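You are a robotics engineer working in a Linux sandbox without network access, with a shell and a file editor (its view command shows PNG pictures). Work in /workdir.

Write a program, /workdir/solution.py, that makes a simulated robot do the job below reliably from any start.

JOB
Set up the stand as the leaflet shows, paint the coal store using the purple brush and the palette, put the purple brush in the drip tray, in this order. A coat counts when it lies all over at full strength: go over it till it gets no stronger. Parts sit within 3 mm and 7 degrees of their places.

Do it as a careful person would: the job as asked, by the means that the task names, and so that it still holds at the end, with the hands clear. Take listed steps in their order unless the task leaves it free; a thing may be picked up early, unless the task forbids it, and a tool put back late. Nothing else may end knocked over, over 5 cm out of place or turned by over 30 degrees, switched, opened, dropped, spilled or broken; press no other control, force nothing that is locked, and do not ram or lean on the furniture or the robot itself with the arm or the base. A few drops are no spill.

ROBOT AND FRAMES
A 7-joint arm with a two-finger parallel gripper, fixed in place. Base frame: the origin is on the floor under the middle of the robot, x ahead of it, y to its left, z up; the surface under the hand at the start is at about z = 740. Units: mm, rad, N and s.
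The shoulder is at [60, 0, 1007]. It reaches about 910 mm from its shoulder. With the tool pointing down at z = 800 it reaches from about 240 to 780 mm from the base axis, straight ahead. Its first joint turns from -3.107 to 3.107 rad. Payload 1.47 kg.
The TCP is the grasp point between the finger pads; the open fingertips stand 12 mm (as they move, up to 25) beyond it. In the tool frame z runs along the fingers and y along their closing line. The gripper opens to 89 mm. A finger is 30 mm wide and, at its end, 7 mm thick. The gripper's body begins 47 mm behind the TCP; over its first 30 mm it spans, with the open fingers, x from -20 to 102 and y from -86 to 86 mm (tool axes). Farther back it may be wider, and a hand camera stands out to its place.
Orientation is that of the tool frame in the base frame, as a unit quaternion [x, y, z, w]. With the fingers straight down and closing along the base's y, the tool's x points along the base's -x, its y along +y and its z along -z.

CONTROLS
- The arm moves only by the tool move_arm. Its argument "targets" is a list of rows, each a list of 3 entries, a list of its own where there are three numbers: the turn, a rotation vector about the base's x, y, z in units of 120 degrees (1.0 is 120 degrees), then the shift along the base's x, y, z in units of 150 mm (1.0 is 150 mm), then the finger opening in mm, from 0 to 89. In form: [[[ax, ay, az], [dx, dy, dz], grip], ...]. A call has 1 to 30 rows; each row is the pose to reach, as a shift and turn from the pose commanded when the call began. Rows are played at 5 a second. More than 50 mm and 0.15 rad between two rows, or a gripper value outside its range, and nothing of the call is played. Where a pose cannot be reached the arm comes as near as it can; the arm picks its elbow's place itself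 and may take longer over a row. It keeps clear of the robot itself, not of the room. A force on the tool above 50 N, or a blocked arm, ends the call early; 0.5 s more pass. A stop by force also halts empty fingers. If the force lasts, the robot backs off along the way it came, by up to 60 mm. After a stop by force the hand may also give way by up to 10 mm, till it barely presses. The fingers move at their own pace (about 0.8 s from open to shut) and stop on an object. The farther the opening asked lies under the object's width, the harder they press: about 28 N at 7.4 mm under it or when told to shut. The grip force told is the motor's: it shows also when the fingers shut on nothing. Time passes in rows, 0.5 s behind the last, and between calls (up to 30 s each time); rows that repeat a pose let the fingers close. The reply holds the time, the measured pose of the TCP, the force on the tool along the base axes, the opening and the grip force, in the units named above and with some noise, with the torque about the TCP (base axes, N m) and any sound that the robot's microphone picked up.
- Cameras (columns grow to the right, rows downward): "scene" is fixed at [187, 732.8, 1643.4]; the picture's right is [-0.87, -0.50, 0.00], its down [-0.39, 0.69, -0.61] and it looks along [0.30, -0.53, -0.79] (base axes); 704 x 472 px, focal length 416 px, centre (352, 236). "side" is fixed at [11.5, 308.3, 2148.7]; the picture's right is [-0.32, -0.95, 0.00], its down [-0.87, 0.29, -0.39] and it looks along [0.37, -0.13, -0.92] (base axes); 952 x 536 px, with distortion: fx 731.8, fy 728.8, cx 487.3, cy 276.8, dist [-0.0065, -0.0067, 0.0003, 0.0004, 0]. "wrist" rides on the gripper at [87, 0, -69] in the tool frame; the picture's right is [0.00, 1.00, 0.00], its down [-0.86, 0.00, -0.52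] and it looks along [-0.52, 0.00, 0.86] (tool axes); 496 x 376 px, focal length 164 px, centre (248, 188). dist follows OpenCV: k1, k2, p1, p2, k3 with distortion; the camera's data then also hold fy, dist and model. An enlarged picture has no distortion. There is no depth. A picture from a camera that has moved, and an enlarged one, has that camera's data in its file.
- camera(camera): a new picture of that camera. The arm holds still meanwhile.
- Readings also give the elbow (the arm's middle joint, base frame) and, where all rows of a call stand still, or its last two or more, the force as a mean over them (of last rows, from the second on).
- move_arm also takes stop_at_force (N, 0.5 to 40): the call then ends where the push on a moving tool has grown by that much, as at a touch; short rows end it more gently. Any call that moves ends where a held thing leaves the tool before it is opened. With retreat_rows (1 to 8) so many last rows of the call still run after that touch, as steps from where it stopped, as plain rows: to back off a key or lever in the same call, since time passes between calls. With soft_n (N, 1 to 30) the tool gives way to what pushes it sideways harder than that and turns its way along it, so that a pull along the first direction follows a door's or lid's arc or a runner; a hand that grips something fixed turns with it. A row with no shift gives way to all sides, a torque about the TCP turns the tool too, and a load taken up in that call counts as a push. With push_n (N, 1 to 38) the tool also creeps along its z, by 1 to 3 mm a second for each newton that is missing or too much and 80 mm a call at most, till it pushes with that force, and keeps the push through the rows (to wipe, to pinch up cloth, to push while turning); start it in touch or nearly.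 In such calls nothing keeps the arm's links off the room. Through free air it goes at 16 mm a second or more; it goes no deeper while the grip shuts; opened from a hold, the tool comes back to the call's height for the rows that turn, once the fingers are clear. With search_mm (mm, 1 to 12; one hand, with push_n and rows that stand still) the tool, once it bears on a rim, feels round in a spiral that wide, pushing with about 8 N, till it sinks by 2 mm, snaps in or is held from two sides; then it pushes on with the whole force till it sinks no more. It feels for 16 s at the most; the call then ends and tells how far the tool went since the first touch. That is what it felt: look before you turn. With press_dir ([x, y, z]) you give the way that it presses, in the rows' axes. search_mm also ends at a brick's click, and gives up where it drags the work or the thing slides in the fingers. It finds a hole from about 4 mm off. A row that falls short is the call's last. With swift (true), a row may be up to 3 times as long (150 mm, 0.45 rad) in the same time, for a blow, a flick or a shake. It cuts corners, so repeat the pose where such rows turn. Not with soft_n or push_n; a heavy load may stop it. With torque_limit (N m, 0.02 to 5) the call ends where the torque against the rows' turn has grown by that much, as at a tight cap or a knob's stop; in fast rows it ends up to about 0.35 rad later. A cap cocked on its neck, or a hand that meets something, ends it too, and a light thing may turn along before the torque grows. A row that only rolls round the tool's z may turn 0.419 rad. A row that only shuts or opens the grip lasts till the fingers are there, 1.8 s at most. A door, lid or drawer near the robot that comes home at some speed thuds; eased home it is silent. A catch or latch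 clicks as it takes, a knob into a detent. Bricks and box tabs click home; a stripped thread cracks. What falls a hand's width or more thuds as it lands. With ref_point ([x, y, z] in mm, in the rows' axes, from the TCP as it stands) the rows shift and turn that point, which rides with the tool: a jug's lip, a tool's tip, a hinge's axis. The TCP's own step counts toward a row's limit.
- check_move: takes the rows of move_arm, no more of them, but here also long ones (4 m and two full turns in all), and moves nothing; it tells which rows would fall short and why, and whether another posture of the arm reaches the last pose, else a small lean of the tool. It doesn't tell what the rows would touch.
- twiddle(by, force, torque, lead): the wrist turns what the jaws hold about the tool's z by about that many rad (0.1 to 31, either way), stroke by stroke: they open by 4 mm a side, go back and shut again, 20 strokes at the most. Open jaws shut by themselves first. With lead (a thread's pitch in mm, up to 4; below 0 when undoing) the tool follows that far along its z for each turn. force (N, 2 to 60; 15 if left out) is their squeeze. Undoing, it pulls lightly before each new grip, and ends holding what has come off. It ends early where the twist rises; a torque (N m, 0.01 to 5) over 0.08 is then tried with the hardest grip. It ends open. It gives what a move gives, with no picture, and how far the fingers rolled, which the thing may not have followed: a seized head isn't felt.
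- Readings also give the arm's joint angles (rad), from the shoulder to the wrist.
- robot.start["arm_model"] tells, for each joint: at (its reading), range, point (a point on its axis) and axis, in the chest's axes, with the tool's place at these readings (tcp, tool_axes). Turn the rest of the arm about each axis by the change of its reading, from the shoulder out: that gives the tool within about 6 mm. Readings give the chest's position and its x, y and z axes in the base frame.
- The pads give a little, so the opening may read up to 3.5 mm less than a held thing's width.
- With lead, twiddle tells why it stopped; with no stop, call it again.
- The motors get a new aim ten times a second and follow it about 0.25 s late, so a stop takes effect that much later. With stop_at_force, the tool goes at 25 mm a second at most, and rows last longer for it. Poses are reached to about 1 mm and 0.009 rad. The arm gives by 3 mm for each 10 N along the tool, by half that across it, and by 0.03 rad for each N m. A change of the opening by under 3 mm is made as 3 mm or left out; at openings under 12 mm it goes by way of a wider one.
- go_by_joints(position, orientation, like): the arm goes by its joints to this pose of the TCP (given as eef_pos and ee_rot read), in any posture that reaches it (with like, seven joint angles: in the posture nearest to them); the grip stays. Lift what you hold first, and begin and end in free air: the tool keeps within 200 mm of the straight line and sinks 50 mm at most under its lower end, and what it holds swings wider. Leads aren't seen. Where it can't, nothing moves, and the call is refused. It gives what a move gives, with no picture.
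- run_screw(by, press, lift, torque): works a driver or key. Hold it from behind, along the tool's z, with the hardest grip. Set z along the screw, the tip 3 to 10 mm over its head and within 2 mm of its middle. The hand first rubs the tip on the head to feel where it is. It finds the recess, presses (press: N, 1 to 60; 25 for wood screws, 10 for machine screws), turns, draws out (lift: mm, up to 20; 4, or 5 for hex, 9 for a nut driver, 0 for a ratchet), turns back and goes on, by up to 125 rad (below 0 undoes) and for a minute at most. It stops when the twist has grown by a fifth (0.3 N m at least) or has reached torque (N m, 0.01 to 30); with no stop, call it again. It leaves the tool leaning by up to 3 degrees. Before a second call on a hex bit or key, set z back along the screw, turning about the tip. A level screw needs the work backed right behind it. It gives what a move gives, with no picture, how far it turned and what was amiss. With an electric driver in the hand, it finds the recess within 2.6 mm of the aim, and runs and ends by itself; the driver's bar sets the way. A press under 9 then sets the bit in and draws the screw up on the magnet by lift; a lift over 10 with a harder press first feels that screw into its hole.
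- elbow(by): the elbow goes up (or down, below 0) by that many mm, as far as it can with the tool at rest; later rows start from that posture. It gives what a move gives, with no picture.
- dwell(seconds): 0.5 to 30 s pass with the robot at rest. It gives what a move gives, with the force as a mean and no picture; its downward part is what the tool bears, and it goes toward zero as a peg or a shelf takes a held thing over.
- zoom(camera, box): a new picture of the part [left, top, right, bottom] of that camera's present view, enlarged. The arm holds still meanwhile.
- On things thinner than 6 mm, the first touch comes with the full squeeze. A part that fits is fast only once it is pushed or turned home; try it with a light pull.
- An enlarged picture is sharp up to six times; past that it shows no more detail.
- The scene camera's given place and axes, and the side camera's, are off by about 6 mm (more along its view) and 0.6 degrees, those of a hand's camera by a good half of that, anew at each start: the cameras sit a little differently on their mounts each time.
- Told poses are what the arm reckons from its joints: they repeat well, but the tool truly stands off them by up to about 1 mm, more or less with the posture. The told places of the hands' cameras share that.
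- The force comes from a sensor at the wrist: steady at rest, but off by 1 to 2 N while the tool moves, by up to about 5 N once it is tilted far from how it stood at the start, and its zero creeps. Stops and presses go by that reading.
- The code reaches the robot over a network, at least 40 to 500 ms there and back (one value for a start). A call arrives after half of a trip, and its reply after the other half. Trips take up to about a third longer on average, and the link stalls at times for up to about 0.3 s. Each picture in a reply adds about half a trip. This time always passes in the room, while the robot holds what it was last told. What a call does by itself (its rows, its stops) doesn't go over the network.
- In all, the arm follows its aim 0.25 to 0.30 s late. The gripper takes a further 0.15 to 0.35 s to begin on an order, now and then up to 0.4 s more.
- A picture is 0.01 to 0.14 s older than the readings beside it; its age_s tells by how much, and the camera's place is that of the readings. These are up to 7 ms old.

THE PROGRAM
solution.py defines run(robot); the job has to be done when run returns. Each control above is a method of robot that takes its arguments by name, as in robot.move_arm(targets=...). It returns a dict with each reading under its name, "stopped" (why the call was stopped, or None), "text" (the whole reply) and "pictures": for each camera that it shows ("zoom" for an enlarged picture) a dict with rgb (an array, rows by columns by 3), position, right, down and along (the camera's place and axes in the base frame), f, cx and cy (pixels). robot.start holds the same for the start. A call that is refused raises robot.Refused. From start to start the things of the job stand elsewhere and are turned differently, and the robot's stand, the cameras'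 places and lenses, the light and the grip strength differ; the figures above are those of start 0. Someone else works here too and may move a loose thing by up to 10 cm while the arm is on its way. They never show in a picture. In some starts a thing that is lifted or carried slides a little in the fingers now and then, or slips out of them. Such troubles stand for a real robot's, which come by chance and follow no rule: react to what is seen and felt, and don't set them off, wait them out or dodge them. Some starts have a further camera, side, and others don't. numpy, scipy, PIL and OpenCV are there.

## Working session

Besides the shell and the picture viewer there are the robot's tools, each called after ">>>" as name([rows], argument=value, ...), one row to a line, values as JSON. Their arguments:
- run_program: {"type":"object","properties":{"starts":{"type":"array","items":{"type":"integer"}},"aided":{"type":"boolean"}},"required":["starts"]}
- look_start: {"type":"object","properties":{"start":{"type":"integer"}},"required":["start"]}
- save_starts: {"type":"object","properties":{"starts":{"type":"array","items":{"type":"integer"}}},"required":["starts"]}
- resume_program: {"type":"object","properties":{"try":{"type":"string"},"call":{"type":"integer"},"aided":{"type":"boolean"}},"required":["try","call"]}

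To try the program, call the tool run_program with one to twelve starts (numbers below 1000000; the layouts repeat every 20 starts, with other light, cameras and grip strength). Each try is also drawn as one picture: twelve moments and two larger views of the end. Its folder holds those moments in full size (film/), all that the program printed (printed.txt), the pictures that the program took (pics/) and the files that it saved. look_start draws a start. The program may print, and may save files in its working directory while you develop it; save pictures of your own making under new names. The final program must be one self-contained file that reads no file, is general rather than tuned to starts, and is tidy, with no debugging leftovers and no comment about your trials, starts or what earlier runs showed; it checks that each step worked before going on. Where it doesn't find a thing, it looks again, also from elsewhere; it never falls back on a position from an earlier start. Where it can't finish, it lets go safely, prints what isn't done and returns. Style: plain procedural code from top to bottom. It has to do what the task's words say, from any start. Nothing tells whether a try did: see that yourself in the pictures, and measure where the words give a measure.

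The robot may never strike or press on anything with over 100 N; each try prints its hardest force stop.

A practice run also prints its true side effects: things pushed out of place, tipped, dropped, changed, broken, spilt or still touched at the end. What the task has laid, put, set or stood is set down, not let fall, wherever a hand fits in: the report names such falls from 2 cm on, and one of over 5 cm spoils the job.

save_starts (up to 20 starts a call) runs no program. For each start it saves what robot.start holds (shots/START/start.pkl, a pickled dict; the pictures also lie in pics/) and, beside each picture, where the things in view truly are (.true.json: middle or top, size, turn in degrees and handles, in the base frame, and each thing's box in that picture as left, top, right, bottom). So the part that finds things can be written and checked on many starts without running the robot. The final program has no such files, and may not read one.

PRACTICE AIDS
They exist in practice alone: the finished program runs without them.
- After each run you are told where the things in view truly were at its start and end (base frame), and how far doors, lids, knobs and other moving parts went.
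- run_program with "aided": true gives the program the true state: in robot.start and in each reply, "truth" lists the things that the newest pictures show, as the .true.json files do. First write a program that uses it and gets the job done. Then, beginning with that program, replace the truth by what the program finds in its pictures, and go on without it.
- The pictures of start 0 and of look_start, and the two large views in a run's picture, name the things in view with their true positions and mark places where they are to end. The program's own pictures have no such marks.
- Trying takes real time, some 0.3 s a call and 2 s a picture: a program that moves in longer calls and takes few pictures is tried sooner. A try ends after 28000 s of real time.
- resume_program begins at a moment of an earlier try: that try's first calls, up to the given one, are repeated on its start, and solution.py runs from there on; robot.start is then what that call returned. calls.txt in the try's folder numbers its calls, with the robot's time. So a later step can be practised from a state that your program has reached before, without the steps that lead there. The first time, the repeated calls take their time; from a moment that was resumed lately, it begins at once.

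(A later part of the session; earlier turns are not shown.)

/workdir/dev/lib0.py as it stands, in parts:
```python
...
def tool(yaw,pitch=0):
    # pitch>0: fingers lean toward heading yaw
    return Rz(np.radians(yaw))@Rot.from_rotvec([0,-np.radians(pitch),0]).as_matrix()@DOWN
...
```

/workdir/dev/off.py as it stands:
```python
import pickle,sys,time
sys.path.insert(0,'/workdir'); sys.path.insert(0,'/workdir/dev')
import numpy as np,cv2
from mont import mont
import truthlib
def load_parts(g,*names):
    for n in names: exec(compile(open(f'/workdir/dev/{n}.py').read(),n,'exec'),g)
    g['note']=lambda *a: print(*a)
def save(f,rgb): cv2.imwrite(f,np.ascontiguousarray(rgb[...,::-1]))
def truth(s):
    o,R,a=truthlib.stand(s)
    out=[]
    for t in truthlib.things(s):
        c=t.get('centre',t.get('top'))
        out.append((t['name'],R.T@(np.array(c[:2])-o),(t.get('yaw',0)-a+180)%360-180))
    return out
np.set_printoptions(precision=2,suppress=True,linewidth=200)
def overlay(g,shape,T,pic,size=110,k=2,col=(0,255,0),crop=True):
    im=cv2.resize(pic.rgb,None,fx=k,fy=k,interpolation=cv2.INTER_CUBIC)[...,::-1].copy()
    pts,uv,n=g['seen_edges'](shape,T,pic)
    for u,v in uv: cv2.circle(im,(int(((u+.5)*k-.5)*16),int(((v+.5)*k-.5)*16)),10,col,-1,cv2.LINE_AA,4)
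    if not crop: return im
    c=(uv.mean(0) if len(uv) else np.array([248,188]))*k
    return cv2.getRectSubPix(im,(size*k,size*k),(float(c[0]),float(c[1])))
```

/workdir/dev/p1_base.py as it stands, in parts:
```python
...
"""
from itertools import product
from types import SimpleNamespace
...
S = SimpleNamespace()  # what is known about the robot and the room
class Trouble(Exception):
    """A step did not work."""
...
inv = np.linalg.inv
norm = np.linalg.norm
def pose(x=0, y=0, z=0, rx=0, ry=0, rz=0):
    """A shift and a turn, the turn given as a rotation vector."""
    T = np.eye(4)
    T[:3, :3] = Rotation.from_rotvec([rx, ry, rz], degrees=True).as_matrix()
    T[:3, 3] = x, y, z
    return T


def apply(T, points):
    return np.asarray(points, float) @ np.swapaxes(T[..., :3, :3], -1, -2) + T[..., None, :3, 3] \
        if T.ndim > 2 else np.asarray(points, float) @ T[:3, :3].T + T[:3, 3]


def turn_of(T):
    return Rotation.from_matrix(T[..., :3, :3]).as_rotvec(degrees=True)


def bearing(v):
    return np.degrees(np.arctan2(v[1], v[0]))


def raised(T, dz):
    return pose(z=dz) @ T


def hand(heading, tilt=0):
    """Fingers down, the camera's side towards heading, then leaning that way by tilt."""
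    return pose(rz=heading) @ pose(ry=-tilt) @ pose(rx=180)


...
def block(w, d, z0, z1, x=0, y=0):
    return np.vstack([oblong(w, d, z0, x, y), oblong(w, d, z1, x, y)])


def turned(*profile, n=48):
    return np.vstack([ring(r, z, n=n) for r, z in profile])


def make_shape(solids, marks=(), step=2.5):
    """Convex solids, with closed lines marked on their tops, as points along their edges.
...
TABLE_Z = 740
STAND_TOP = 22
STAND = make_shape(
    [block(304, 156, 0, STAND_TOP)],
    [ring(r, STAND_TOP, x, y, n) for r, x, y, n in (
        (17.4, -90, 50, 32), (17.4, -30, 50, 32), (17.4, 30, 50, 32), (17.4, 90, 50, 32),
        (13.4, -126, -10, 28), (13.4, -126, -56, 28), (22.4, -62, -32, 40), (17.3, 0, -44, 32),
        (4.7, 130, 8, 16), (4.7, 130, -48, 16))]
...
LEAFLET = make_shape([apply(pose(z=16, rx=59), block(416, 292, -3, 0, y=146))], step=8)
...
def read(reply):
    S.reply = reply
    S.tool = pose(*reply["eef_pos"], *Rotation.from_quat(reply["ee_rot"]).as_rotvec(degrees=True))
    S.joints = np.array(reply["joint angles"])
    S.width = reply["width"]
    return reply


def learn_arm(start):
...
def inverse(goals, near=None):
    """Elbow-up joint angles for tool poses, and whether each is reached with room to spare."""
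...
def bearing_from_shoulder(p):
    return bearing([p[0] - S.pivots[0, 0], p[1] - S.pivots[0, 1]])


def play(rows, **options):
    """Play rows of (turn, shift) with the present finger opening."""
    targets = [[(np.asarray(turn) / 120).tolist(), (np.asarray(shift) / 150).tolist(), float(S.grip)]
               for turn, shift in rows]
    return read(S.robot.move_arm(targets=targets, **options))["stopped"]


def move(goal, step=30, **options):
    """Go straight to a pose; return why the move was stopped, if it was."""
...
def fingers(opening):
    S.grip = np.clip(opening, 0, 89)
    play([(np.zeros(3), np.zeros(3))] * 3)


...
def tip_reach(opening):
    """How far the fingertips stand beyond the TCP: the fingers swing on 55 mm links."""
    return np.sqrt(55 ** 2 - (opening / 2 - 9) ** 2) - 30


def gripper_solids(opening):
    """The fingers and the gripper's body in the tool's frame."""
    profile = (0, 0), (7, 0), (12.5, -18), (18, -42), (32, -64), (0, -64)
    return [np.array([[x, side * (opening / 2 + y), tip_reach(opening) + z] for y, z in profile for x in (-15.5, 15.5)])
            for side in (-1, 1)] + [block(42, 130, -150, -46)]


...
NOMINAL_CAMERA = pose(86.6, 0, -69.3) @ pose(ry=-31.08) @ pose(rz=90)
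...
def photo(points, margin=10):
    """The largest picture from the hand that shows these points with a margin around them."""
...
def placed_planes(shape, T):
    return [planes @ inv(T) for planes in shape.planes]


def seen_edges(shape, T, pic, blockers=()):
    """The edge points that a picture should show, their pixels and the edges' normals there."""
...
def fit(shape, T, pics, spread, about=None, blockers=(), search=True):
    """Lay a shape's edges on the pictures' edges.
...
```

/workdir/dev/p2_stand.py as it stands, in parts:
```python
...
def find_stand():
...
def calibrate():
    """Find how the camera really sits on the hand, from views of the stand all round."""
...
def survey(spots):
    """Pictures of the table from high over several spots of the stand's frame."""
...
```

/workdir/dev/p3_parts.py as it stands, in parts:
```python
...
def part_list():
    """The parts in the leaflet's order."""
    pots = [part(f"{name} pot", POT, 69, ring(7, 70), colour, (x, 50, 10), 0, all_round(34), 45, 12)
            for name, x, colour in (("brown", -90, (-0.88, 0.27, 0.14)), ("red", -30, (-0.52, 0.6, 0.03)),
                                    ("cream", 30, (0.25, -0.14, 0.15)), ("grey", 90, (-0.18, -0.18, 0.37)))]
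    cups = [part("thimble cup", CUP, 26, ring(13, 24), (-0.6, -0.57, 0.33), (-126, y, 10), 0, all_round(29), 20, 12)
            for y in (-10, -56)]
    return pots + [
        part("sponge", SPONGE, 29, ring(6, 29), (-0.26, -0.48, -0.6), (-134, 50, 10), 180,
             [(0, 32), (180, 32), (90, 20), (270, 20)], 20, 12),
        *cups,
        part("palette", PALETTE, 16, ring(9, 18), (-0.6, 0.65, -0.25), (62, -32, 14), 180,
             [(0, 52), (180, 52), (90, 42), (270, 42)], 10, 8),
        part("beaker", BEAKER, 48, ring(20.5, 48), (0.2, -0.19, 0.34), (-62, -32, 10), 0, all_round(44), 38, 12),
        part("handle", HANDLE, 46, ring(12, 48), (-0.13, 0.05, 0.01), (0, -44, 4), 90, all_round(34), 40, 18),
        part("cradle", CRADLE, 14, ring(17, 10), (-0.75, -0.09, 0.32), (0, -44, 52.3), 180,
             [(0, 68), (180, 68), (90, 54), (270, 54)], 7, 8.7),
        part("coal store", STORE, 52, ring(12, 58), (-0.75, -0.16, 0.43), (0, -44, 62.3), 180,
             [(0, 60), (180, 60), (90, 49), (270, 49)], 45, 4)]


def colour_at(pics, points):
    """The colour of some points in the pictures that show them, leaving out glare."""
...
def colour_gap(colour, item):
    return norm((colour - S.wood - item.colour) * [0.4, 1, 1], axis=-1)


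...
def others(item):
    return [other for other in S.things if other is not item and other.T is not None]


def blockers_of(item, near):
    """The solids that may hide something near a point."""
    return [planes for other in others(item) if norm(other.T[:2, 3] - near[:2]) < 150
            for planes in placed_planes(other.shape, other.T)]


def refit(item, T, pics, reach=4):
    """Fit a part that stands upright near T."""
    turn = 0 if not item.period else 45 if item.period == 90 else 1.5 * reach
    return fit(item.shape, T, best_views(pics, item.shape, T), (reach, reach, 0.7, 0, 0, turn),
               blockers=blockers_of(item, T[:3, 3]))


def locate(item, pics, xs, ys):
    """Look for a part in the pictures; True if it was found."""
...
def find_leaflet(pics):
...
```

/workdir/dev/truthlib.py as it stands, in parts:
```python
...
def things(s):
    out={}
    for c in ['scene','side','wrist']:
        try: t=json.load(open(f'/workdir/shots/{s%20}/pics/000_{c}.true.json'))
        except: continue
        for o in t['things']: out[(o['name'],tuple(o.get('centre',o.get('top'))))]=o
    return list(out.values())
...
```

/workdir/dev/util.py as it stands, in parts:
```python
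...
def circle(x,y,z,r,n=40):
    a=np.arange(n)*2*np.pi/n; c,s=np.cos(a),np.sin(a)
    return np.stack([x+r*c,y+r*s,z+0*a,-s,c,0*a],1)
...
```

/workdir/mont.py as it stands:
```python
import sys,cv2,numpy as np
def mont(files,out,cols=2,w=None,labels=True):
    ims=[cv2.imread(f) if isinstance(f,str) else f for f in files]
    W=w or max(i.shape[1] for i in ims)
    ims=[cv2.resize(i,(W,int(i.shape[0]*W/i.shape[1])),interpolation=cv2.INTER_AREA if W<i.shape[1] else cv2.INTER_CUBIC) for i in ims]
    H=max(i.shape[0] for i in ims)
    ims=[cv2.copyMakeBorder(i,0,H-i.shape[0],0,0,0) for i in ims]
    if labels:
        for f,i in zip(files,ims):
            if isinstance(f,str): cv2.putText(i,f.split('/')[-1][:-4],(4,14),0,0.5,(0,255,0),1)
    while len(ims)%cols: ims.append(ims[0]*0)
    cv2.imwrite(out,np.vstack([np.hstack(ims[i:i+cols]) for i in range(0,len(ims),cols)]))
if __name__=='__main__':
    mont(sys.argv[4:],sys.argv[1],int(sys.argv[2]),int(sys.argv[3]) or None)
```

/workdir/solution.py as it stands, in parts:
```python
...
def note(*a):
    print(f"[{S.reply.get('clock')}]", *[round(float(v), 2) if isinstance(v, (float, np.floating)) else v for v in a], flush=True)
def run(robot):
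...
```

```bash
cd /workdir && python3 - <<'E'
p='dev/p3_parts.py'; s=open(p).read()
s=s.replace('(-0.88, 0.27, 0.14)','(-0.91, 0.34, 0.09)').replace('(-0.52, 0.6, 0.03)','(-0.52, 0.66, -0.02)').replace('(0.25, -0.14, 0.15)','(0.27, -0.14, 0.15)').replace('(-0.18, -0.18, 0.37)','(-0.16, -0.18, 0.37)')
s=s.replace('(-0.6, -0.57, 0.33)','(-0.75, -0.69, 0.31)').replace('(-0.26, -0.48, -0.6)','(-0.26, -0.48, -0.62)').replace('(-0.6, 0.65, -0.25)','(-0.55, 0.66, -0.29)').replace('(-0.75, -0.09, 0.32)','(-0.78, -0.07, 0.32)')
s=s.replace('''    return norm((colour - S.wood - item.colour) * [0.4, 1, 1], axis=-1)''','''    weights = np.array([0.4, 1, 1])
    return norm((colour - S.wood - item.colour) * weights, axis=-1) / (0.6 + norm(item.colour * weights))''')
open(p,'w').write(s)
p='dev/p1_base.py'; s=open(p).read()
s=s.replace('''    return [np.array([[x, side * (opening / 2 + y), tip_reach(opening) + z] for y, z in profile for x in (-15.5, 15.5)])
            for side in (-1, 1)] + [block(42, 130, -150, -46)]''','''    return [np.array([[x, side * (opening / 2 + y), tip_reach(opening) + z] for y, z in profile for x in (-15.5, 15.5)])
            for side in (-1, 1)] + [block(42, max(100, opening + 84), -150, -46)]''')
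open(p,'w').write(s)
E
cat > dev/p4_room.py <<'E'

# ---------------------------------------------------------------- keeping clear

MARGINS = (1, 3, 6, 12, 24)
MAP_CORNER, MAP_CELL, MAP_SIZE = np.array([-700, -500]), 2, (550, 700)
BRUSH_RESTS = [block(8, 20, 0, 20, x + s, y) for x, y in ((100, -118), (-106, -118), (-106, -160)) for s in (-42, 27)]
NEIGHBOURS = [block(300, 204, 0, 28, -492, 31), block(300, 150, 0, 45, -542, -155), block(70, 50, 0, 16, 418, -112),
              apply(pose(-590, 165), LEAFLET.solids[0])]


def map_room(without=None):
    """Height maps of all that is on the table, one for each margin to be kept."""
    to_stand = inv(S.stand)
    board = apply(to_stand @ S.leaflet, LEAFLET.solids[0] * [1.03, 1, 1] - [0, 4, 0])
    solids = STAND.solids + BRUSH_RESTS + NEIGHBOURS + [board]
    solids += [apply(to_stand @ other.T, solid) for other in others(without) for solid in other.shape.solids]
    heights = np.zeros(MAP_SIZE, np.float32)
    for corners in solids:
        mask = np.zeros(MAP_SIZE, np.uint8)
        cv2.fillConvexPoly(mask, cv2.convexHull(np.int32((corners[:, :2] - MAP_CORNER) / MAP_CELL * 16)), 1, shift=4)
        j, i = np.nonzero(mask)
        tops = ConvexHull(corners).equations
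        tops = tops[tops[:, 2] > 0.4]
        z = (-(np.c_[i, j] * MAP_CELL + MAP_CORNER) @ tops[:, :2].T - tops[:, 3]) / tops[:, 2]
        heights[j, i] = np.maximum(heights[j, i], np.minimum(z.min(1), corners[:, 2].max()))
    S.maps = [cv2.dilate(heights, cv2.getStructuringElement(cv2.MORPH_ELLIPSE, (margin // MAP_CELL * 2 + 1,) * 2))
              for margin in MARGINS]


@lru_cache(None)
def hand_points(opening):
    """Points all over the hand, its camera and the wrist, in the tool's frame."""
    points = []
    for corners in gripper_solids(opening) + [block(86, 52, -135, -47, 62), block(70, 70, -170, -95, -36),
                                              turned((48, -300), (48, -150), n=12)]:
        step = 4 if corners[:, 2].max() > 0 else 9
        grid = np.array(list(product(*[np.linspace(a, b, int((b - a) / step) + 2) for a, b in zip(corners.min(0), corners.max(0))])))
        planes = ConvexHull(corners).equations
        depth = (grid @ planes[:, :3].T + planes[:, 3]).max(1)
        points += [grid[(depth < 0.01) & (depth > -0.8 * step)], make_shape([corners], step=step).edges[:, :3], corners]
    return np.vstack(points)


def room(poses, points, above=1.0):
    """For each pose, how many of the margins these points keep while they stay so far above things."""
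    P = apply(inv(S.stand) @ np.reshape(poses, (-1, 4, 4)), points)
    i, j = np.moveaxis(np.clip(np.rint((P[..., :2] - MAP_CORNER) / MAP_CELL).astype(int), 0, np.flip(MAP_SIZE) - 1), -1, 0)
    return sum((P[..., 2] - heights[j, i]).min(1) > above for heights in S.maps)


def polar(T, q):
    """A tool pose as bearing, reach, height, the hand's heading against the bearing, and its lean."""
    beta = bearing_from_shoulder(T[:3, 3])
    R = pose(rz=-beta) @ T @ pose(rx=180)
    heading = bearing([R[0, 0] + R[1, 1], R[1, 0] - R[0, 1]])
    heading += 360 * round((-np.degrees(q[6]) - heading) / 360)
    return np.r_[beta, norm(T[:2, 3] - S.pivots[0, :2]), T[2, 3], heading, turn_of(pose(rz=-heading) @ R)[:2]]


def arc(a, b, step, turn):
    """Poses from one polar pose to another, at most a step and a turn apart."""
    def poses(n):
        return np.array([pose(*S.pivots[0, :2], rz=beta) @ pose(reach, 0, z, rz=heading) @ pose(rx=lean_x, ry=lean_y) @ pose(rx=180)
                         for beta, reach, z, heading, lean_x, lean_y in np.linspace(a, b, n + 1)])
    rough = poses(12)
    need = max(norm(np.diff(rough[:, :3, 3], axis=0), axis=1).max() / step, norm(turn_of(rough[1:] @ inv(rough[:-1])), axis=1).max() / turn)
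    return poses(int(12 * need) + 1)


def travel(goal, q=None):
    """Go to a pose: up, over all that is in the way, and down. What is held stays as upright as it is."""
    q = inverse(goal)[0][0] if q is None else q
    points = hand_points(int(S.grip if S.held is None else S.width))
    if S.held is not None:
        points = np.vstack([points, apply(S.hold, S.held.shape.edges[::3, :3])])
    start, end = polar(S.tool, S.joints), polar(goal, q)
    for height, reach in product(np.arange(min(start[2], end[2]), TABLE_Z + 480, 15), (1000, 780, 700, 620)):
        a, b = (np.r_[p[0], min(p[1], reach), max(p[2], height), p[3:]] for p in (start, end))
        across = arc(a, b, 12, 6)
        if (room(across, points, 15).min() >= 4
                and inverse(across[::3], np.linspace(S.joints, q, len(across))[::3])[1].all()):
            break
    else:
        raise Trouble("there is no free way for the hand")
    path = []
    for p, r in ((start, a), (a, b), (b, end)):
        if abs(p - r).max() > 0.01:
            leg = list(arc(p, r, 40 if S.held is None else 30, 7.5))
            path += leg[1:] + leg[-1:]
    for k in range(0, len(path), 20):
        stopped = play([(turn_of(T @ inv(S.tool)), (T - S.tool)[:3, 3]) for T in path[k:k + 20]])
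        if stopped:
            raise Trouble(stopped)
    note("travel", len(path), "rows, height", height - TABLE_Z, "joints", S.joints, "planned", q)
    if norm((goal - S.tool)[:3, 3]) > 5:
        raise Trouble("the hand did not get there")
E
cat > dev/p5_hands.py <<'E'

# ---------------------------------------------------------------- picking and seating

SPARE = 14  # how much wider than a thing the fingers open
CRAMP = np.array([np.inf, 9, 4, 1.5, 0.5, 0])  # the cost of keeping only so many margins


def posture_costs(poses, opening, lift):
    """How awkward each tool pose is, with the pose so much above it; infinite if it cannot be taken."""
    poses = np.array(poses)
    costs = CRAMP[room(poses, hand_points(opening))]
    free = np.isfinite(costs)
    if free.any():
        q, ok = inverse(poses[free])
        ok &= inverse(raised(poses[free], lift), q)[1]
        costs[free] += np.where(ok, (q[:, 6] / 2.7) ** 4 + 0.1 * abs(q[:, 6]) + 0.3 * abs(q[:, 4]) + 2 * np.maximum(0, 0.9 - q[:, 3]), np.inf)
    return costs


def grip_pose(item, heading, tilt, width):
    """The tool in a part's frame, with the fingertips above the rim of the part's socket."""
    lowest = max(tip_reach(width) * np.cos(np.radians(tilt)), 0) + 15.5 * abs(np.sin(np.radians(tilt)))
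    return pose(z=max(item.grip_z, item.sinks * (item.place[2] < STAND_TOP) + 2 + lowest)) @ hand(heading, tilt)


def plan(item):
    """The easiest grip that serves both for taking a part and for seating it."""
    map_room(item)
    seat = S.stand @ pose(*item.place)
    yaws = range(0, 360, item.period or 15)
    top = max(solid[:, 2].max() for solid in item.shape.solids)
    options = []
    for width, tilt in product({width for _, width in item.grips}, (0, 15, -15, 30, -30, 42)):
        headings = [heading for heading, w in item.grips if w == width]
        grips = [grip_pose(item, heading, tilt, width) for heading in headings]
        depth = top - grips[0][2, 3] + tip_reach(width) * np.cos(np.radians(tilt)) + 8 * abs(np.sin(np.radians(tilt)))
        if depth > 4:
            taking = posture_costs([item.T @ G for G in grips], width + SPARE, 70)
            turns = sorted({(heading + yaw) % 360 for heading in headings for yaw in yaws})
            seating = dict(zip(turns, posture_costs([seat @ grip_pose(item, turn, tilt, width) for turn in turns], width + 8, 50)))
            options += [(cost + seating[(heading + yaw) % 360] + abs(tilt) / 25 + 20 / depth + 0.5 * (width != item.grips[0][1]),
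                         heading, tilt, width, yaw) for heading, cost in zip(headings, taking) for yaw in yaws]
    cost, heading, tilt, width, yaw = min(options)
    note("plan", item.name, cost, "heading", heading, "tilt", tilt, "width", width, "yaw", yaw)
    if np.isinf(cost):
        raise Trouble(f"there is no way to hold the {item.name}")
    return grip_pose(item, heading, tilt, width), width, yaw


def look_at(item, T, margin=12):
    return photo(apply(T, np.vstack(item.shape.solids)), margin)


def confirm(item, reach):
    """Measure a part afresh where it should be."""
    T, share = refit(item, item.T, [look_at(item, item.T, 10 + reach)], reach)
    note("confirm", item.name, share, (inv(item.T) @ T)[:3, 3], turn_of(inv(item.T) @ T))
    if share < 0.4:
        raise Trouble(f"the {item.name} is not where it was")
    item.T = T


def guarded(goal, force=6):
    if move(goal, 10, stop_at_force=force):
        raise Trouble("the hand met something")


def take(item, grip, width):
    top = max(solid[:, 2].max() for solid in item.shape.solids)
    fingers(width + SPARE)
    map_room()
    travel(raised(item.T @ grip, max(top + 15, 95) + 25 - grip[2, 3]))
    confirm(item, 6)
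    move(raised(item.T @ grip, top + 33 - grip[2, 3]))
    confirm(item, 3)
    guarded(item.T @ grip)
    fingers(width - 8)
    note("gripped", S.width, S.reply["grasp_force"], S.reply["wrist_force"])
    if abs(S.width - width) > 5:
        raise Trouble(f"the {item.name} is not between the fingers")
    S.held, S.hold, item.T = item, inv(S.tool) @ item.T, None
    S.hold[1, 3] = 0
    move(raised(S.tool, 8), 5)
    check_hold((2, 0.7, 1.5, 1, 2, 2))


def check_hold(spread):
    """Measure how the held thing sits in the fingers."""
    item = S.held
    T = S.tool @ S.hold
    pic = look_at(item, T, 8)
    T, share = fit(item.shape, T, [pic], spread, about=S.tool)
    note("hold", share, (inv(S.tool) @ T)[:3, 3] - S.hold[:3, 3], turn_of(inv(S.tool) @ T @ inv(S.hold)), S.width)
    debug_fit(item, T, pic)
    S.hold = inv(S.tool) @ T
    return share


def settle(goal):
    """Come to a pose as exactly as the arm can."""
    for _ in range(6):
        if norm((goal - S.tool)[:2, 3]) < 0.2 and abs((goal - S.tool)[2, 3]) < 1 and norm(turn_of(goal @ inv(S.tool))) < 0.5:
            break
        move(goal, 10)


def press_down(force, rows, **options):
    return play([(np.zeros(3), np.zeros(3))] * rows, push_n=force, press_dir=[0, 0, -1], **options)


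def seat(item, yaw):
    local = pose(*item.place, rz=yaw)
    map_room()
    travel(raised(S.stand @ local, item.sinks + 8) @ inv(S.hold))
    check_hold((1.5, 0.7, 1.5, 1, 2, 2))
    held = placed_planes(item.shape, S.tool @ S.hold)
    spot = apply(S.stand, [*item.place[:2], STAND_TOP])
    pic = photo(spot, 75)
    stand, share = fit(STAND, S.stand, [pic], (1.5, 1.5, 1.5, 0, 0, 0.3), about=S.stand @ pose(*item.place), blockers=held + blockers_of(item, spot))
    note("stand here", share, (inv(S.stand @ local) @ stand @ local)[:3, 3])
    debug_fit(SimpleNamespace(name="stand", shape=STAND), stand, pic)
    target = stand @ local
    if item.place[2] > STAND_TOP:
        base = S.parts[S.parts.index(item) - 1]
        T, share = fit(base.shape, base.T, [look_at(base, base.T)], (1.5, 1.5, 1.5, 0, 0, 3), blockers=held)
        note("base here", share, (inv(base.T) @ T)[:3, 3], turn_of(inv(base.T) @ T))
        target = T @ pose(z=item.place[2] - base.place[2], rz=round(bearing((inv(T) @ target)[:, 0]) / 90) * 90)
    settle(raised(target, item.sinks + 3) @ inv(S.hold))
    for _ in range(8):
        z = S.tool[2, 3]
        press_down(4, 6)
        note("pressed", (inv(target) @ S.tool @ S.hold)[:3, 3], S.reply["wrist_force"], S.reply["wrist_torque"], S.reply["stopped"])
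        if z - S.tool[2, 3] < 0.5:
            break
    item.T, item.seated, S.held = S.tool @ S.hold, True, None
    fingers(S.width + 10)
    move(raised(S.tool, 45), 10)
    confirm(item, 3)
    note("seated", (inv(S.stand) @ item.T)[:3, 3], bearing((inv(S.stand) @ item.T)[:, 0]))
E
cat > dev/p7_run.py <<'E'

def get_ready(robot):
    S.robot, S.mount, S.grip, S.held, S.layer = robot, NOMINAL_CAMERA, 89, None, (None, None)
    read(robot.start)
    learn_arm(robot.start)
    find_stand()
    near = calibrate()
    pics = survey([(-300, -120), (-200, 60), (-70, -130), (70, 60), (200, -120), (300, 40)])
    S.wood = colour_at(pics, apply(S.stand, np.linspace([-140, -72, STAND_TOP], [140, -72, STAND_TOP])))
    S.parts = part_list()
    S.things = list(S.parts)
    find_leaflet(pics + near)
    for item in S.parts:
        locate(item, pics, np.arange(-460, 480, 1.5), np.arange(-290, 300, 1.5))


def run(robot):
    get_ready(robot)
    for item in S.parts:
        try:
            grip, width, yaw = plan(item)
            take(item, grip, width)
            seat(item, yaw)
        except Trouble as trouble:
            note("TROUBLE", trouble)
            return
E
cat > dev/hook.py <<'E'


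import pickle, time, os
np.set_printoptions(precision=2, suppress=True, linewidth=200)
_log = []
def note(*a):
    with open("log.txt", "a") as f:
        print(f"[{S.reply.get('clock')}]", *[round(float(v), 2) if isinstance(v, (float, np.floating)) else v for v in a], file=f)
def debug_fit(item, T, pic):
    k = 2
    im = cv2.resize(pic.rgb, None, fx=k, fy=k, interpolation=cv2.INTER_CUBIC)[..., ::-1].copy()
    for u, v in seen_edges(item.shape, T, pic)[1]:
        cv2.circle(im, (int(((u + .5) * k - .5) * 16), int(((v + .5) * k - .5) * 16)), 14, (0, 255, 0), -1, cv2.LINE_AA, 4)
    _log.append(1)
    cv2.imwrite(f"fit{len(_log):03d}_{item.name.replace(' ', '_')}.jpg", im)
E
sed -i 's/^from itertools import product/from functools import lru_cache\nfrom itertools import product/' dev/p1_base.py
cat > build.sh <<'E'
cd /workdir; cat dev/p1_base.py dev/p2_stand.py dev/p3_parts.py dev/p4_room.py dev/p5_hands.py $(ls dev/p6_*.py 2>/dev/null) ${1:-dev/p7_run.py} dev/hook.py > solution.py; python3 -c "import ast;ast.parse(open('/workdir/solution.py').read())"
E
sh build.sh
cat > dev/t_plan.py <<'E'
from off import *
load_parts(globals(),'p1_base','p2_stand','p3_parts','p4_room','p5_hands')
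key={'brown pot':'brown','red pot':'red paint','cream pot':'cream','grey pot':'grey','thimble cup':'cup','coal store':'store','drip tray':'tray'}
import os
for s in map(int,sys.argv[1:]):
    t0=time.time()
    st=pickle.load(open(f'/workdir/shots/{s}/start.pkl','rb')); learn_arm(st); read(st); S.held=None; S.grip=89
    if not os.path.exists(f'/workdir/sv/l{s}.pkl'):
        d=pickle.load(open(f'/workdir/sv/{s}.pkl','rb')); S.stand=d['stand']; pics=d['pics']; S.layer=(None,None); note=lambda *a:0
        S.wood=colour_at(pics,apply(S.stand,np.linspace([-140,-72,22],[140,-72,22]))); find_leaflet(pics+d['cal'])
        pickle.dump((S.stand,S.leaflet),open(f'/workdir/sv/l{s}.pkl','wb'))
    S.stand,S.leaflet=pickle.load(open(f'/workdir/sv/l{s}.pkl','rb'))
    tr=truth(s); S.parts=S.things=part_list(); out=[]
    for it in S.parts:
        k=[i for i,t in enumerate(tr) if key.get(it.name,it.name) in t[0]][0]; n,xy,y=tr.pop(k)
        it.T=S.stand@pose(*xy,rz=y)
    S.parts[-1].period=360
    for it in S.parts:
        note=lambda *a: out.append(f'{a[1][:4]} {a[2]:.1f} t{a[6]}')
        try: g,w,y=plan(it)
        except Trouble: y=0
        it.T=S.stand@pose(*it.place,rz=y)
    print(s,' | '.join(out),round(time.time()-t0,1),flush=True)
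E
cd dev; (OMP_NUM_THREADS=1 python3 t_plan.py $(seq 0 9) > /tmp/a.txt & OMP_NUM_THREADS=1 python3 t_plan.py $(seq 10 19) > /tmp/b.txt; wait; cat /tmp/a.txt /tmp/b.txt)
```

```text
0 brow 1.1 t15 | red  3.6 t30 | crea 0.5 t0 | grey 0.6 t0 | spon 3.5 t15 | thim 1.7 t0 | thim 2.3 t0 | pale 4.1 t0 | beak 1.1 t0 | hand 1.2 t0 | crad 3.4 t0 | coal 1.0 t0 8.1
1 brow 2.2 t30 | red  0.5 t0 | crea 0.5 t0 | grey 0.5 t0 | spon 2.3 t0 | thim 2.2 t0 | thim 2.3 t0 | pale 4.0 t0 | beak 1.2 t0 | hand 1.7 t0 | crad inf t-30 | coal 1.0 t0 6.9
2 brow 0.5 t0 | red  0.6 t0 | crea 0.6 t0 | grey 0.6 t0 | spon 2.5 t0 | thim 1.7 t0 | thim 2.2 t0 | pale 4.2 t0 | beak 1.1 t0 | hand 1.3 t0 | crad 2.0 t0 | coal 3.2 t15 6.7
3 brow 0.9 t0 | red  0.6 t0 | crea 0.6 t0 | grey 0.6 t0 | spon inf t-30 | thim 1.9 t0 | thim 2.4 t0 | pale 3.9 t0 | beak 1.1 t0 | hand 1.2 t0 | crad 8.1 t15 | coal 0.8 t0 8.3
4 brow 3.4 t30 | red  0.6 t0 | crea 0.6 t0 | grey 0.5 t0 | spon 2.7 t0 | thim 1.7 t0 | thim 2.3 t0 | pale 3.9 t0 | beak 1.2 t0 | hand 1.6 t0 | crad 2.0 t0 | coal 1.0 t0 7.6
5 brow 0.4 t0 | red  7.1 t15 | crea 0.7 t0 | grey 0.5 t0 | spon 2.3 t0 | thim 1.7 t0 | thim 4.6 t30 | pale 4.0 t0 | beak 1.2 t0 | hand 7.0 t15 | crad 7.2 t15 | coal 0.9 t0 6.6
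6 brow 0.5 t0 | red  2.0 t15 | crea 0.6 t0 | grey 1.3 t0 | spon 2.2 t0 | thim 2.2 t0 | thim 2.3 t0 | pale 3.9 t0 | beak 1.1 t0 | hand 1.2 t0 | crad 2.4 t0 | coal 1.3 t0 6.8
7 brow 0.5 t0 | red  0.6 t0 | crea 0.7 t0 | grey 0.7 t0 | spon inf t-30 | thim 1.8 t0 | thim 2.2 t0 | pale 3.9 t0 | beak 2.5 t-15 | hand 1.4 t0 | crad 1.9 t0 | coal 3.2 t15 6.9
8 brow 0.5 t0 | red  1.0 t0 | crea 1.2 t0 | grey 1.0 t0 | spon 4.4 t15 | thim 1.8 t0 | thim 2.2 t0 | pale 4.0 t0 | beak 1.1 t0 | hand 4.2 t15 | crad 2.0 t0 | coal 1.5 t0 6.6
9 brow 1.6 t-15 | red  1.0 t0 | crea 1.0 t0 | grey 0.6 t0 | spon 4.0 t-15 | thim 1.8 t0 | thim 2.2 t0 | pale 4.0 t0 | beak 1.1 t0 | hand 3.4 t15 | crad 1.8 t0 | coal 2.6 t-15 6.4
10 brow 0.6 t0 | red  1.0 t0 | crea 0.5 t0 | grey 0.5 t0 | spon 2.5 t0 | thim 1.7 t0 | thim 2.2 t0 | pale 3.9 t0 | beak 1.3 t0 | hand 1.4 t0 | crad 1.9 t0 | coal 0.9 t0 9.7
11 brow 0.4 t0 | red  inf t-30 | crea 0.5 t0 | grey 1.4 t15 | spon 3.0 t15 | thim 1.8 t0 | thim 2.2 t0 | pale 15.5 t-15 | beak 1.2 t0 | hand 2.4 t0 | crad 1.9 t0 | coal 1.8 t0 6.6
12 brow 0.5 t0 | red  0.5 t0 | crea 0.5 t0 | grey 0.6 t0 | spon 1.9 t0 | thim 2.0 t0 | thim 2.2 t0 | pale 3.9 t0 | beak 1.4 t0 | hand 1.2 t0 | crad 1.8 t0 | coal 0.6 t0 7.2
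13 brow 1.0 t0 | red  0.6 t0 | crea 0.6 t0 | grey 0.7 t0 | spon 2.2 t0 | thim 1.7 t0 | thim 2.2 t0 | pale 4.0 t0 | beak 1.8 t15 | hand 3.2 t30 | crad 3.3 t15 | coal 1.7 t15 8.2
14 brow 0.4 t0 | red  0.8 t0 | crea 1.8 t15 | grey 1.9 t15 | spon 2.7 t0 | thim 1.7 t0 | thim 2.3 t0 | pale 3.9 t0 | beak 1.1 t0 | hand 1.2 t0 | crad 2.5 t0 | coal 1.0 t0 6.9
15 brow 0.4 t0 | red  1.1 t0 | crea 3.4 t15 | grey 1.7 t15 | spon 2.2 t0 | thim 5.9 t30 | thim 2.2 t0 | pale 3.9 t0 | beak 1.3 t0 | hand 2.7 t15 | crad 3.7 t15 | coal inf t-30 6.6
16 brow 0.4 t0 | red  1.4 t15 | crea 1.8 t15 | grey 0.6 t0 | spon 3.5 t0 | thim 2.3 t0 | thim 2.8 t0 | pale 4.0 t0 | beak 1.8 t15 | hand 1.6 t0 | crad 2.4 t0 | coal 1.7 t0 6.7
17 brow 2.2 t30 | red  1.2 t0 | crea 2.0 t0 | grey 1.2 t0 | spon 2.6 t0 | thim 1.7 t0 | thim 2.2 t0 | pale 3.9 t0 | beak 1.1 t0 | hand 3.9 t15 | crad 2.1 t0 | coal 0.9 t0 6.5
18 brow 0.4 t0 | red  0.6 t0 | crea 0.6 t0 | grey inf t-30 | spon 2.1 t0 | thim 1.8 t0 | thim 2.3 t0 | pale 4.0 t0 | beak 1.1 t0 | hand 1.2 t0 | crad 2.0 t0 | coal 1.7 t0 6.5
19 brow 0.7 t0 | red  2.0 t0 | crea 2.2 t15 | grey 1.0 t0 | spon 2.7 t0 | thim 1.7 t0 | thim 2.2 t0 | pale 3.9 t0 | beak 1.1 t0 | hand 2.7 t15 | crad 1.9 t0 | coal 0.7 t0 6.6
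```

>>> run_program(starts=[10,12], aided=true)

```text
start 10: the program ran to its end; ended at 103 s after 76 calls; force stops 0; side effects: none; picture: runs/012_start10/film.png
truly, at the start (base frame, mm): stubby brown paint pot middle [447.0, 517.0, 775.0], turned 83.0 degrees; stubby red paint pot middle [319.0, 618.0, 775.0], turned 102.0 degrees; stubby cream paint pot middle [292.0, 353.0, 775.0], turned -95.0 degrees; stubby grey paint pot middle [373.0, 513.0, 775.0], turned 35.0 degrees; thimble cup middle [294.0, 49.0, 753.0], turned -34.0 degrees; thimble cup middle [488.0, 30.0, 753.0], turned 53.0 degrees; brush washing beaker middle [534.0, 531.0, 764.0], turned -65.0 degrees; dabbing sponge middle [495.0, 462.0, 755.0], turned 80.0 degrees; wooden painting handle middle [431.0, 65.0, 768.0], turned -28.0 degrees; model cradle middle [522.0, -52.0, 747.0], turned 35.0 degrees; coal store middle [568.0, 60.0, 774.0], turned 86.0 degrees; palette middle [367.0, -2.0, 749.0], turned 79.0 degrees; red round brush middle [332.0, 372.0, 756.0], turned 1.0 degrees; red round brush middle [374.0, 372.0, 756.0], turned 1.0 degrees; purple brush middle [374.0, 166.0, 756.0], turned 1.0 degrees; drip tray top [317.0, 190.0, 744.0], turned -90.0 degrees
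truly, at the end (base frame, mm): stubby brown paint pot middle [543.0, 355.0, 783.0], turned 132.0 degrees; stubby red paint pot middle [319.0, 618.0, 775.0], turned 102.0 degrees; stubby cream paint pot middle [292.0, 353.0, 775.0], turned -95.0 degrees; stubby grey paint pot middle [373.0, 513.0, 775.0], turned 35.0 degrees; thimble cup middle [294.0, 49.0, 753.0], turned -34.0 degrees; thimble cup middle [488.0, 30.0, 753.0], turned 53.0 degrees; brush washing beaker middle [534.0, 531.0, 764.0], turned -65.0 degrees; dabbing sponge middle [495.0, 462.0, 755.0], turned 80.0 degrees; wooden painting handle middle [431.0, 65.0, 768.0], turned -28.0 degrees; model cradle middle [522.0, -52.0, 747.0], turned 35.0 degrees; coal store middle [568.0, 60.0, 774.0], turned 86.0 degrees; palette middle [367.0, -2.0, 749.0], turned 79.0 degrees; red round brush middle [332.0, 372.0, 756.0], turned 1.0 degrees; red round brush middle [374.0, 372.0, 756.0], turned 1.0 degrees; purple brush middle [374.0, 166.0, 756.0], turned 1.0 degrees; drip tray top [317.0, 190.0, 744.0], turned -90.0 degrees

start 12: the program ran to its end; ended at 126 s after 77 calls; force stops 0; side effects: none; picture: runs/012_start12/film.png
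truly, at the start (base frame, mm): stubby brown paint pot middle [285.0, 454.0, 775.0], turned 169.0 degrees; stubby red paint pot middle [277.0, 328.0, 775.0], turned -80.0 degrees; stubby cream paint pot middle [463.0, 487.0, 775.0], turned -147.0 degrees; stubby grey paint pot middle [363.0, 543.0, 775.0], turned 83.0 degrees; thimble cup middle [554.0, 70.0, 753.0], turned -120.0 degrees; thimble cup middle [366.0, 54.0, 753.0], turned -1.0 degrees; brush washing beaker middle [502.0, 559.0, 764.0], turned 87.0 degrees; dabbing sponge middle [300.0, 544.0, 755.0], turned 72.0 degrees; wooden painting handle middle [292.0, -19.0, 768.0], turned 168.0 degrees; model cradle middle [476.0, -40.0, 747.0], turned 164.0 degrees; coal store middle [651.0, -18.0, 774.0], turned 158.0 degrees; palette middle [395.0, -38.0, 749.0], turned -101.0 degrees; red round brush middle [332.0, 372.0, 756.0], turned 1.0 degrees; red round brush middle [374.0, 372.0, 756.0], turned 1.0 degrees; purple brush middle [374.0, 166.0, 756.0], turned 1.0 degrees; drip tray top [290.0, 189.0, 744.0], turned -94.0 degrees
truly, at the end (base frame, mm): stubby brown paint pot middle [542.0, 355.0, 783.0], turned -166.0 degrees; stubby red paint pot middle [277.0, 328.0, 775.0], turned -80.0 degrees; stubby cream paint pot middle [463.0, 487.0, 775.0], turned -147.0 degrees; stubby grey paint pot middle [363.0, 543.0, 775.0], turned 83.0 degrees; thimble cup middle [554.0, 70.0, 753.0], turned -120.0 degrees; thimble cup middle [366.0, 54.0, 753.0], turned -1.0 degrees; brush washing beaker middle [502.0, 559.0, 764.0], turned 87.0 degrees; dabbing sponge middle [300.0, 544.0, 755.0], turned 72.0 degrees; wooden painting handle middle [292.0, -19.0, 768.0], turned 168.0 degrees; model cradle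 middle [476.0, -40.0, 747.0], turned 164.0 degrees; coal store middle [651.0, -18.0, 774.0], turned 158.0 degrees; palette middle [395.0, -38.0, 749.0], turned -101.0 degrees; red round brush middle [332.0, 372.0, 756.0], turned 1.0 degrees; red round brush middle [374.0, 372.0, 756.0], turned 1.0 degrees; purple brush middle [374.0, 166.0, 756.0], turned 1.0 degrees; drip tray top [290.0, 189.0, 744.0], turned -94.0 degrees
```

```bash
cd /workdir; ls runs/012_start10; grep -v candidate runs/012_start10/log.txt; grep -v candidate runs/012_start12/log.txt | tail -22; tail -22 runs/012_start10/calls.txt | cut -c1-200; python3 mont.py pics/a.png 3 660 runs/012_start10/fit*.jpg runs/012_start12/fit*.jpg
```

```text
calls.txt
film
film.png
fit001_brown_pot.jpg
fit002_brown_pot.jpg
fit003_stand.jpg
log.txt
pics
printed.txt
solution.py
[7.3] stand [0.51, 0.99] [492.08 269.04 740.74] -89.77
[13.0] calibration view 1.0 [492.53 261.06 740.  ]
[16.5] calibration view 0.97 [494.51 265.58 740.18]
[20.2] calibration view 1.0 [491.77 267.98 740.71]
[23.9] calibration view 0.99 [487.5  266.98 739.63]
[27.3] calibration view 0.99 [487.75 262.46 739.46]
[27.3] calibration [ 0.69  0.97  1.77 -0.22  0.16  0.33  4.35 -1.25 -1.65 -0.24] 0.12
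[27.3] calibration [ 0.01  0.01  0.    0.   -0.   -0.   -0.   -0.    0.01  0.  ] 0.11
[27.3] mount [ 84.85   0.69 -68.29] [-0.22  0.16  0.33] stand [490.84 264.69 739.09] -90.0
[50.9] leaflet [(0.48, array([-26.95, 176.68]), 10), (0.5, array([-26.83, 178.43]), 11), (0.5, array([-26.53, 176.09]), 10)]
[50.9] plan brown pot 0.57 heading 75 tilt 0 width 34 yaw 45
[78.3] travel 19 rows, height 120.03 joints [ 0.68  0.73  0.37  1.34 -0.27  1.11  1.34] planned [0.93 0.7  0.   1.35 0.   1.09 1.19]
[78.3] confirm brown pot 0.62 [-0.51 -0.16 -0.76] [0. 0. 0.]
[79.5] confirm brown pot 0.6 [ 0.25 -0.06 -0.82] [0. 0. 0.]
[85.1] gripped 33.6 21.1 [0.1, -0.1, -0.1]
[86.3] hold 0.54 [-0.48 -0.38 -0.07] [-0.1   0.11  0.13] 33.6
[90.1] travel 13 rows, height 97.2 joints [ 0.24  0.66  0.48  1.64 -0.37  0.93  0.34] planned [ 0.64  0.6  -0.    1.66 -0.    0.88  0.11]
[90.1] hold 0.47 [-0.65  0.    1.57] [-0.03 -1.71  0.01] 33.3
[90.1] stand here 0.94 [-0.03  0.56  0.05]
[98.5] pressed [-0.42 -2.32 16.38] [3.6, 3.3, 3.6] [0.2, -0.23, 0.0] None
[102.3] confirm brown pot 0.35 [ 0.73  2.92 -0.22] [ 0.  0. -0.]
[102.3] TROUBLE the brown pot is not where it was
[13.9] calibration view 0.99 [489.91 266.52 740.36]
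[18.3] calibration view 0.98 [490.29 262.52 740.04]
[22.8] calibration view 0.99 [491.44 261.77 739.25]
[27.3] calibration view 0.99 [494.87 262.44 740.8 ]
[31.6] calibration view 1.0 [493.52 266.52 740.78]
[31.6] calibration [-1.3  -1.36 -0.63  0.04  0.09 -0.51 -3.08  0.16  0.29  0.53] 0.11
[31.6] calibration [-0.    0.01  0.    0.    0.   -0.   -0.   -0.    0.01  0.  ] 0.1
[31.6] mount [ 88.08  -1.3  -69.14] [ 0.04  0.09 -0.51] stand [492.   264.37 740.16] -89.92
[64.5] leaflet [(0.5, array([-58.03, 105.97]), 3), (0.45, array([-48.61, 105.6 ]), 3), (0.51, array([-57.87, 103.29]), 4)]
[64.5] plan brown pot 0.52 heading 150 tilt 0 width 34 yaw 30
[93.1] travel 18 rows, height 120.16 joints [ 0.57  0.29  0.57  2.05 -0.21  0.85  0.22] planned [ 1.11  0.25 -0.    2.05  0.    0.84  0.06]
[93.1] confirm brown pot 0.61 [-0.76 -0.95 -0.3 ] [0. 0. 0.]
[95.0] confirm brown pot 0.65 [ 0.55 -0.33 -0.34] [0. 0. 0.]
[101.7] gripped 34.0 27.4 [-0.1, 0.2, -0.1]
[103.2] hold 0.57 [-0.59 -0.12 -0.17] [ 0.03  0.11 -0.08] 34.0
[108.2] travel 16 rows, height 82.8 joints [ 0.24  0.66  0.48  1.65 -0.36  0.93 -0.71] planned [ 0.64  0.6  -0.    1.66 -0.    0.88 -0.93]
[108.2] hold 0.59 [ 0.06 -0.04  0.  ] [-0.04  0.1  -0.08] 34.0
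[108.2] stand here 0.97 [-0.39  0.13  0.27]
[118.8] pressed [ 0.03  0.46 10.65] [-1.7, -1.8, 3.5] [-0.05, 0.07, 0.01] None
[120.9] pressed [ 0.15  0.28 10.45] [-1.6, -1.8, 3.4] [-0.07, 0.1, 0.0] None
[125.2] confirm brown pot 0.33 [ 0.03 -0.23  0.04] [-0.  0.  0.]
[125.2] TROUBLE the brown pot is not where it was
55 73.6 s move_arm
56 78.3 s move_arm
57 78.4 s zoom
58 79.5 s move_arm
59 79.7 s zoom
60 82.9 s move_arm
61 85.1 s move_arm
62 86.3 s move_arm
63 86.4 s zoom
64 90.1 s move_arm
65 90.2 s zoom
66 90.4 s zoom
67 91.5 s move_arm
68 92.6 s move_arm
69 93.6 s move_arm
70 94.6 s move_arm
71 95.6 s move_arm
72 96.7 s move_arm
73 98.5 s move_arm
74 100.5 s move_arm
75 102.3 s move_arm
76 102.4 s zoom
```

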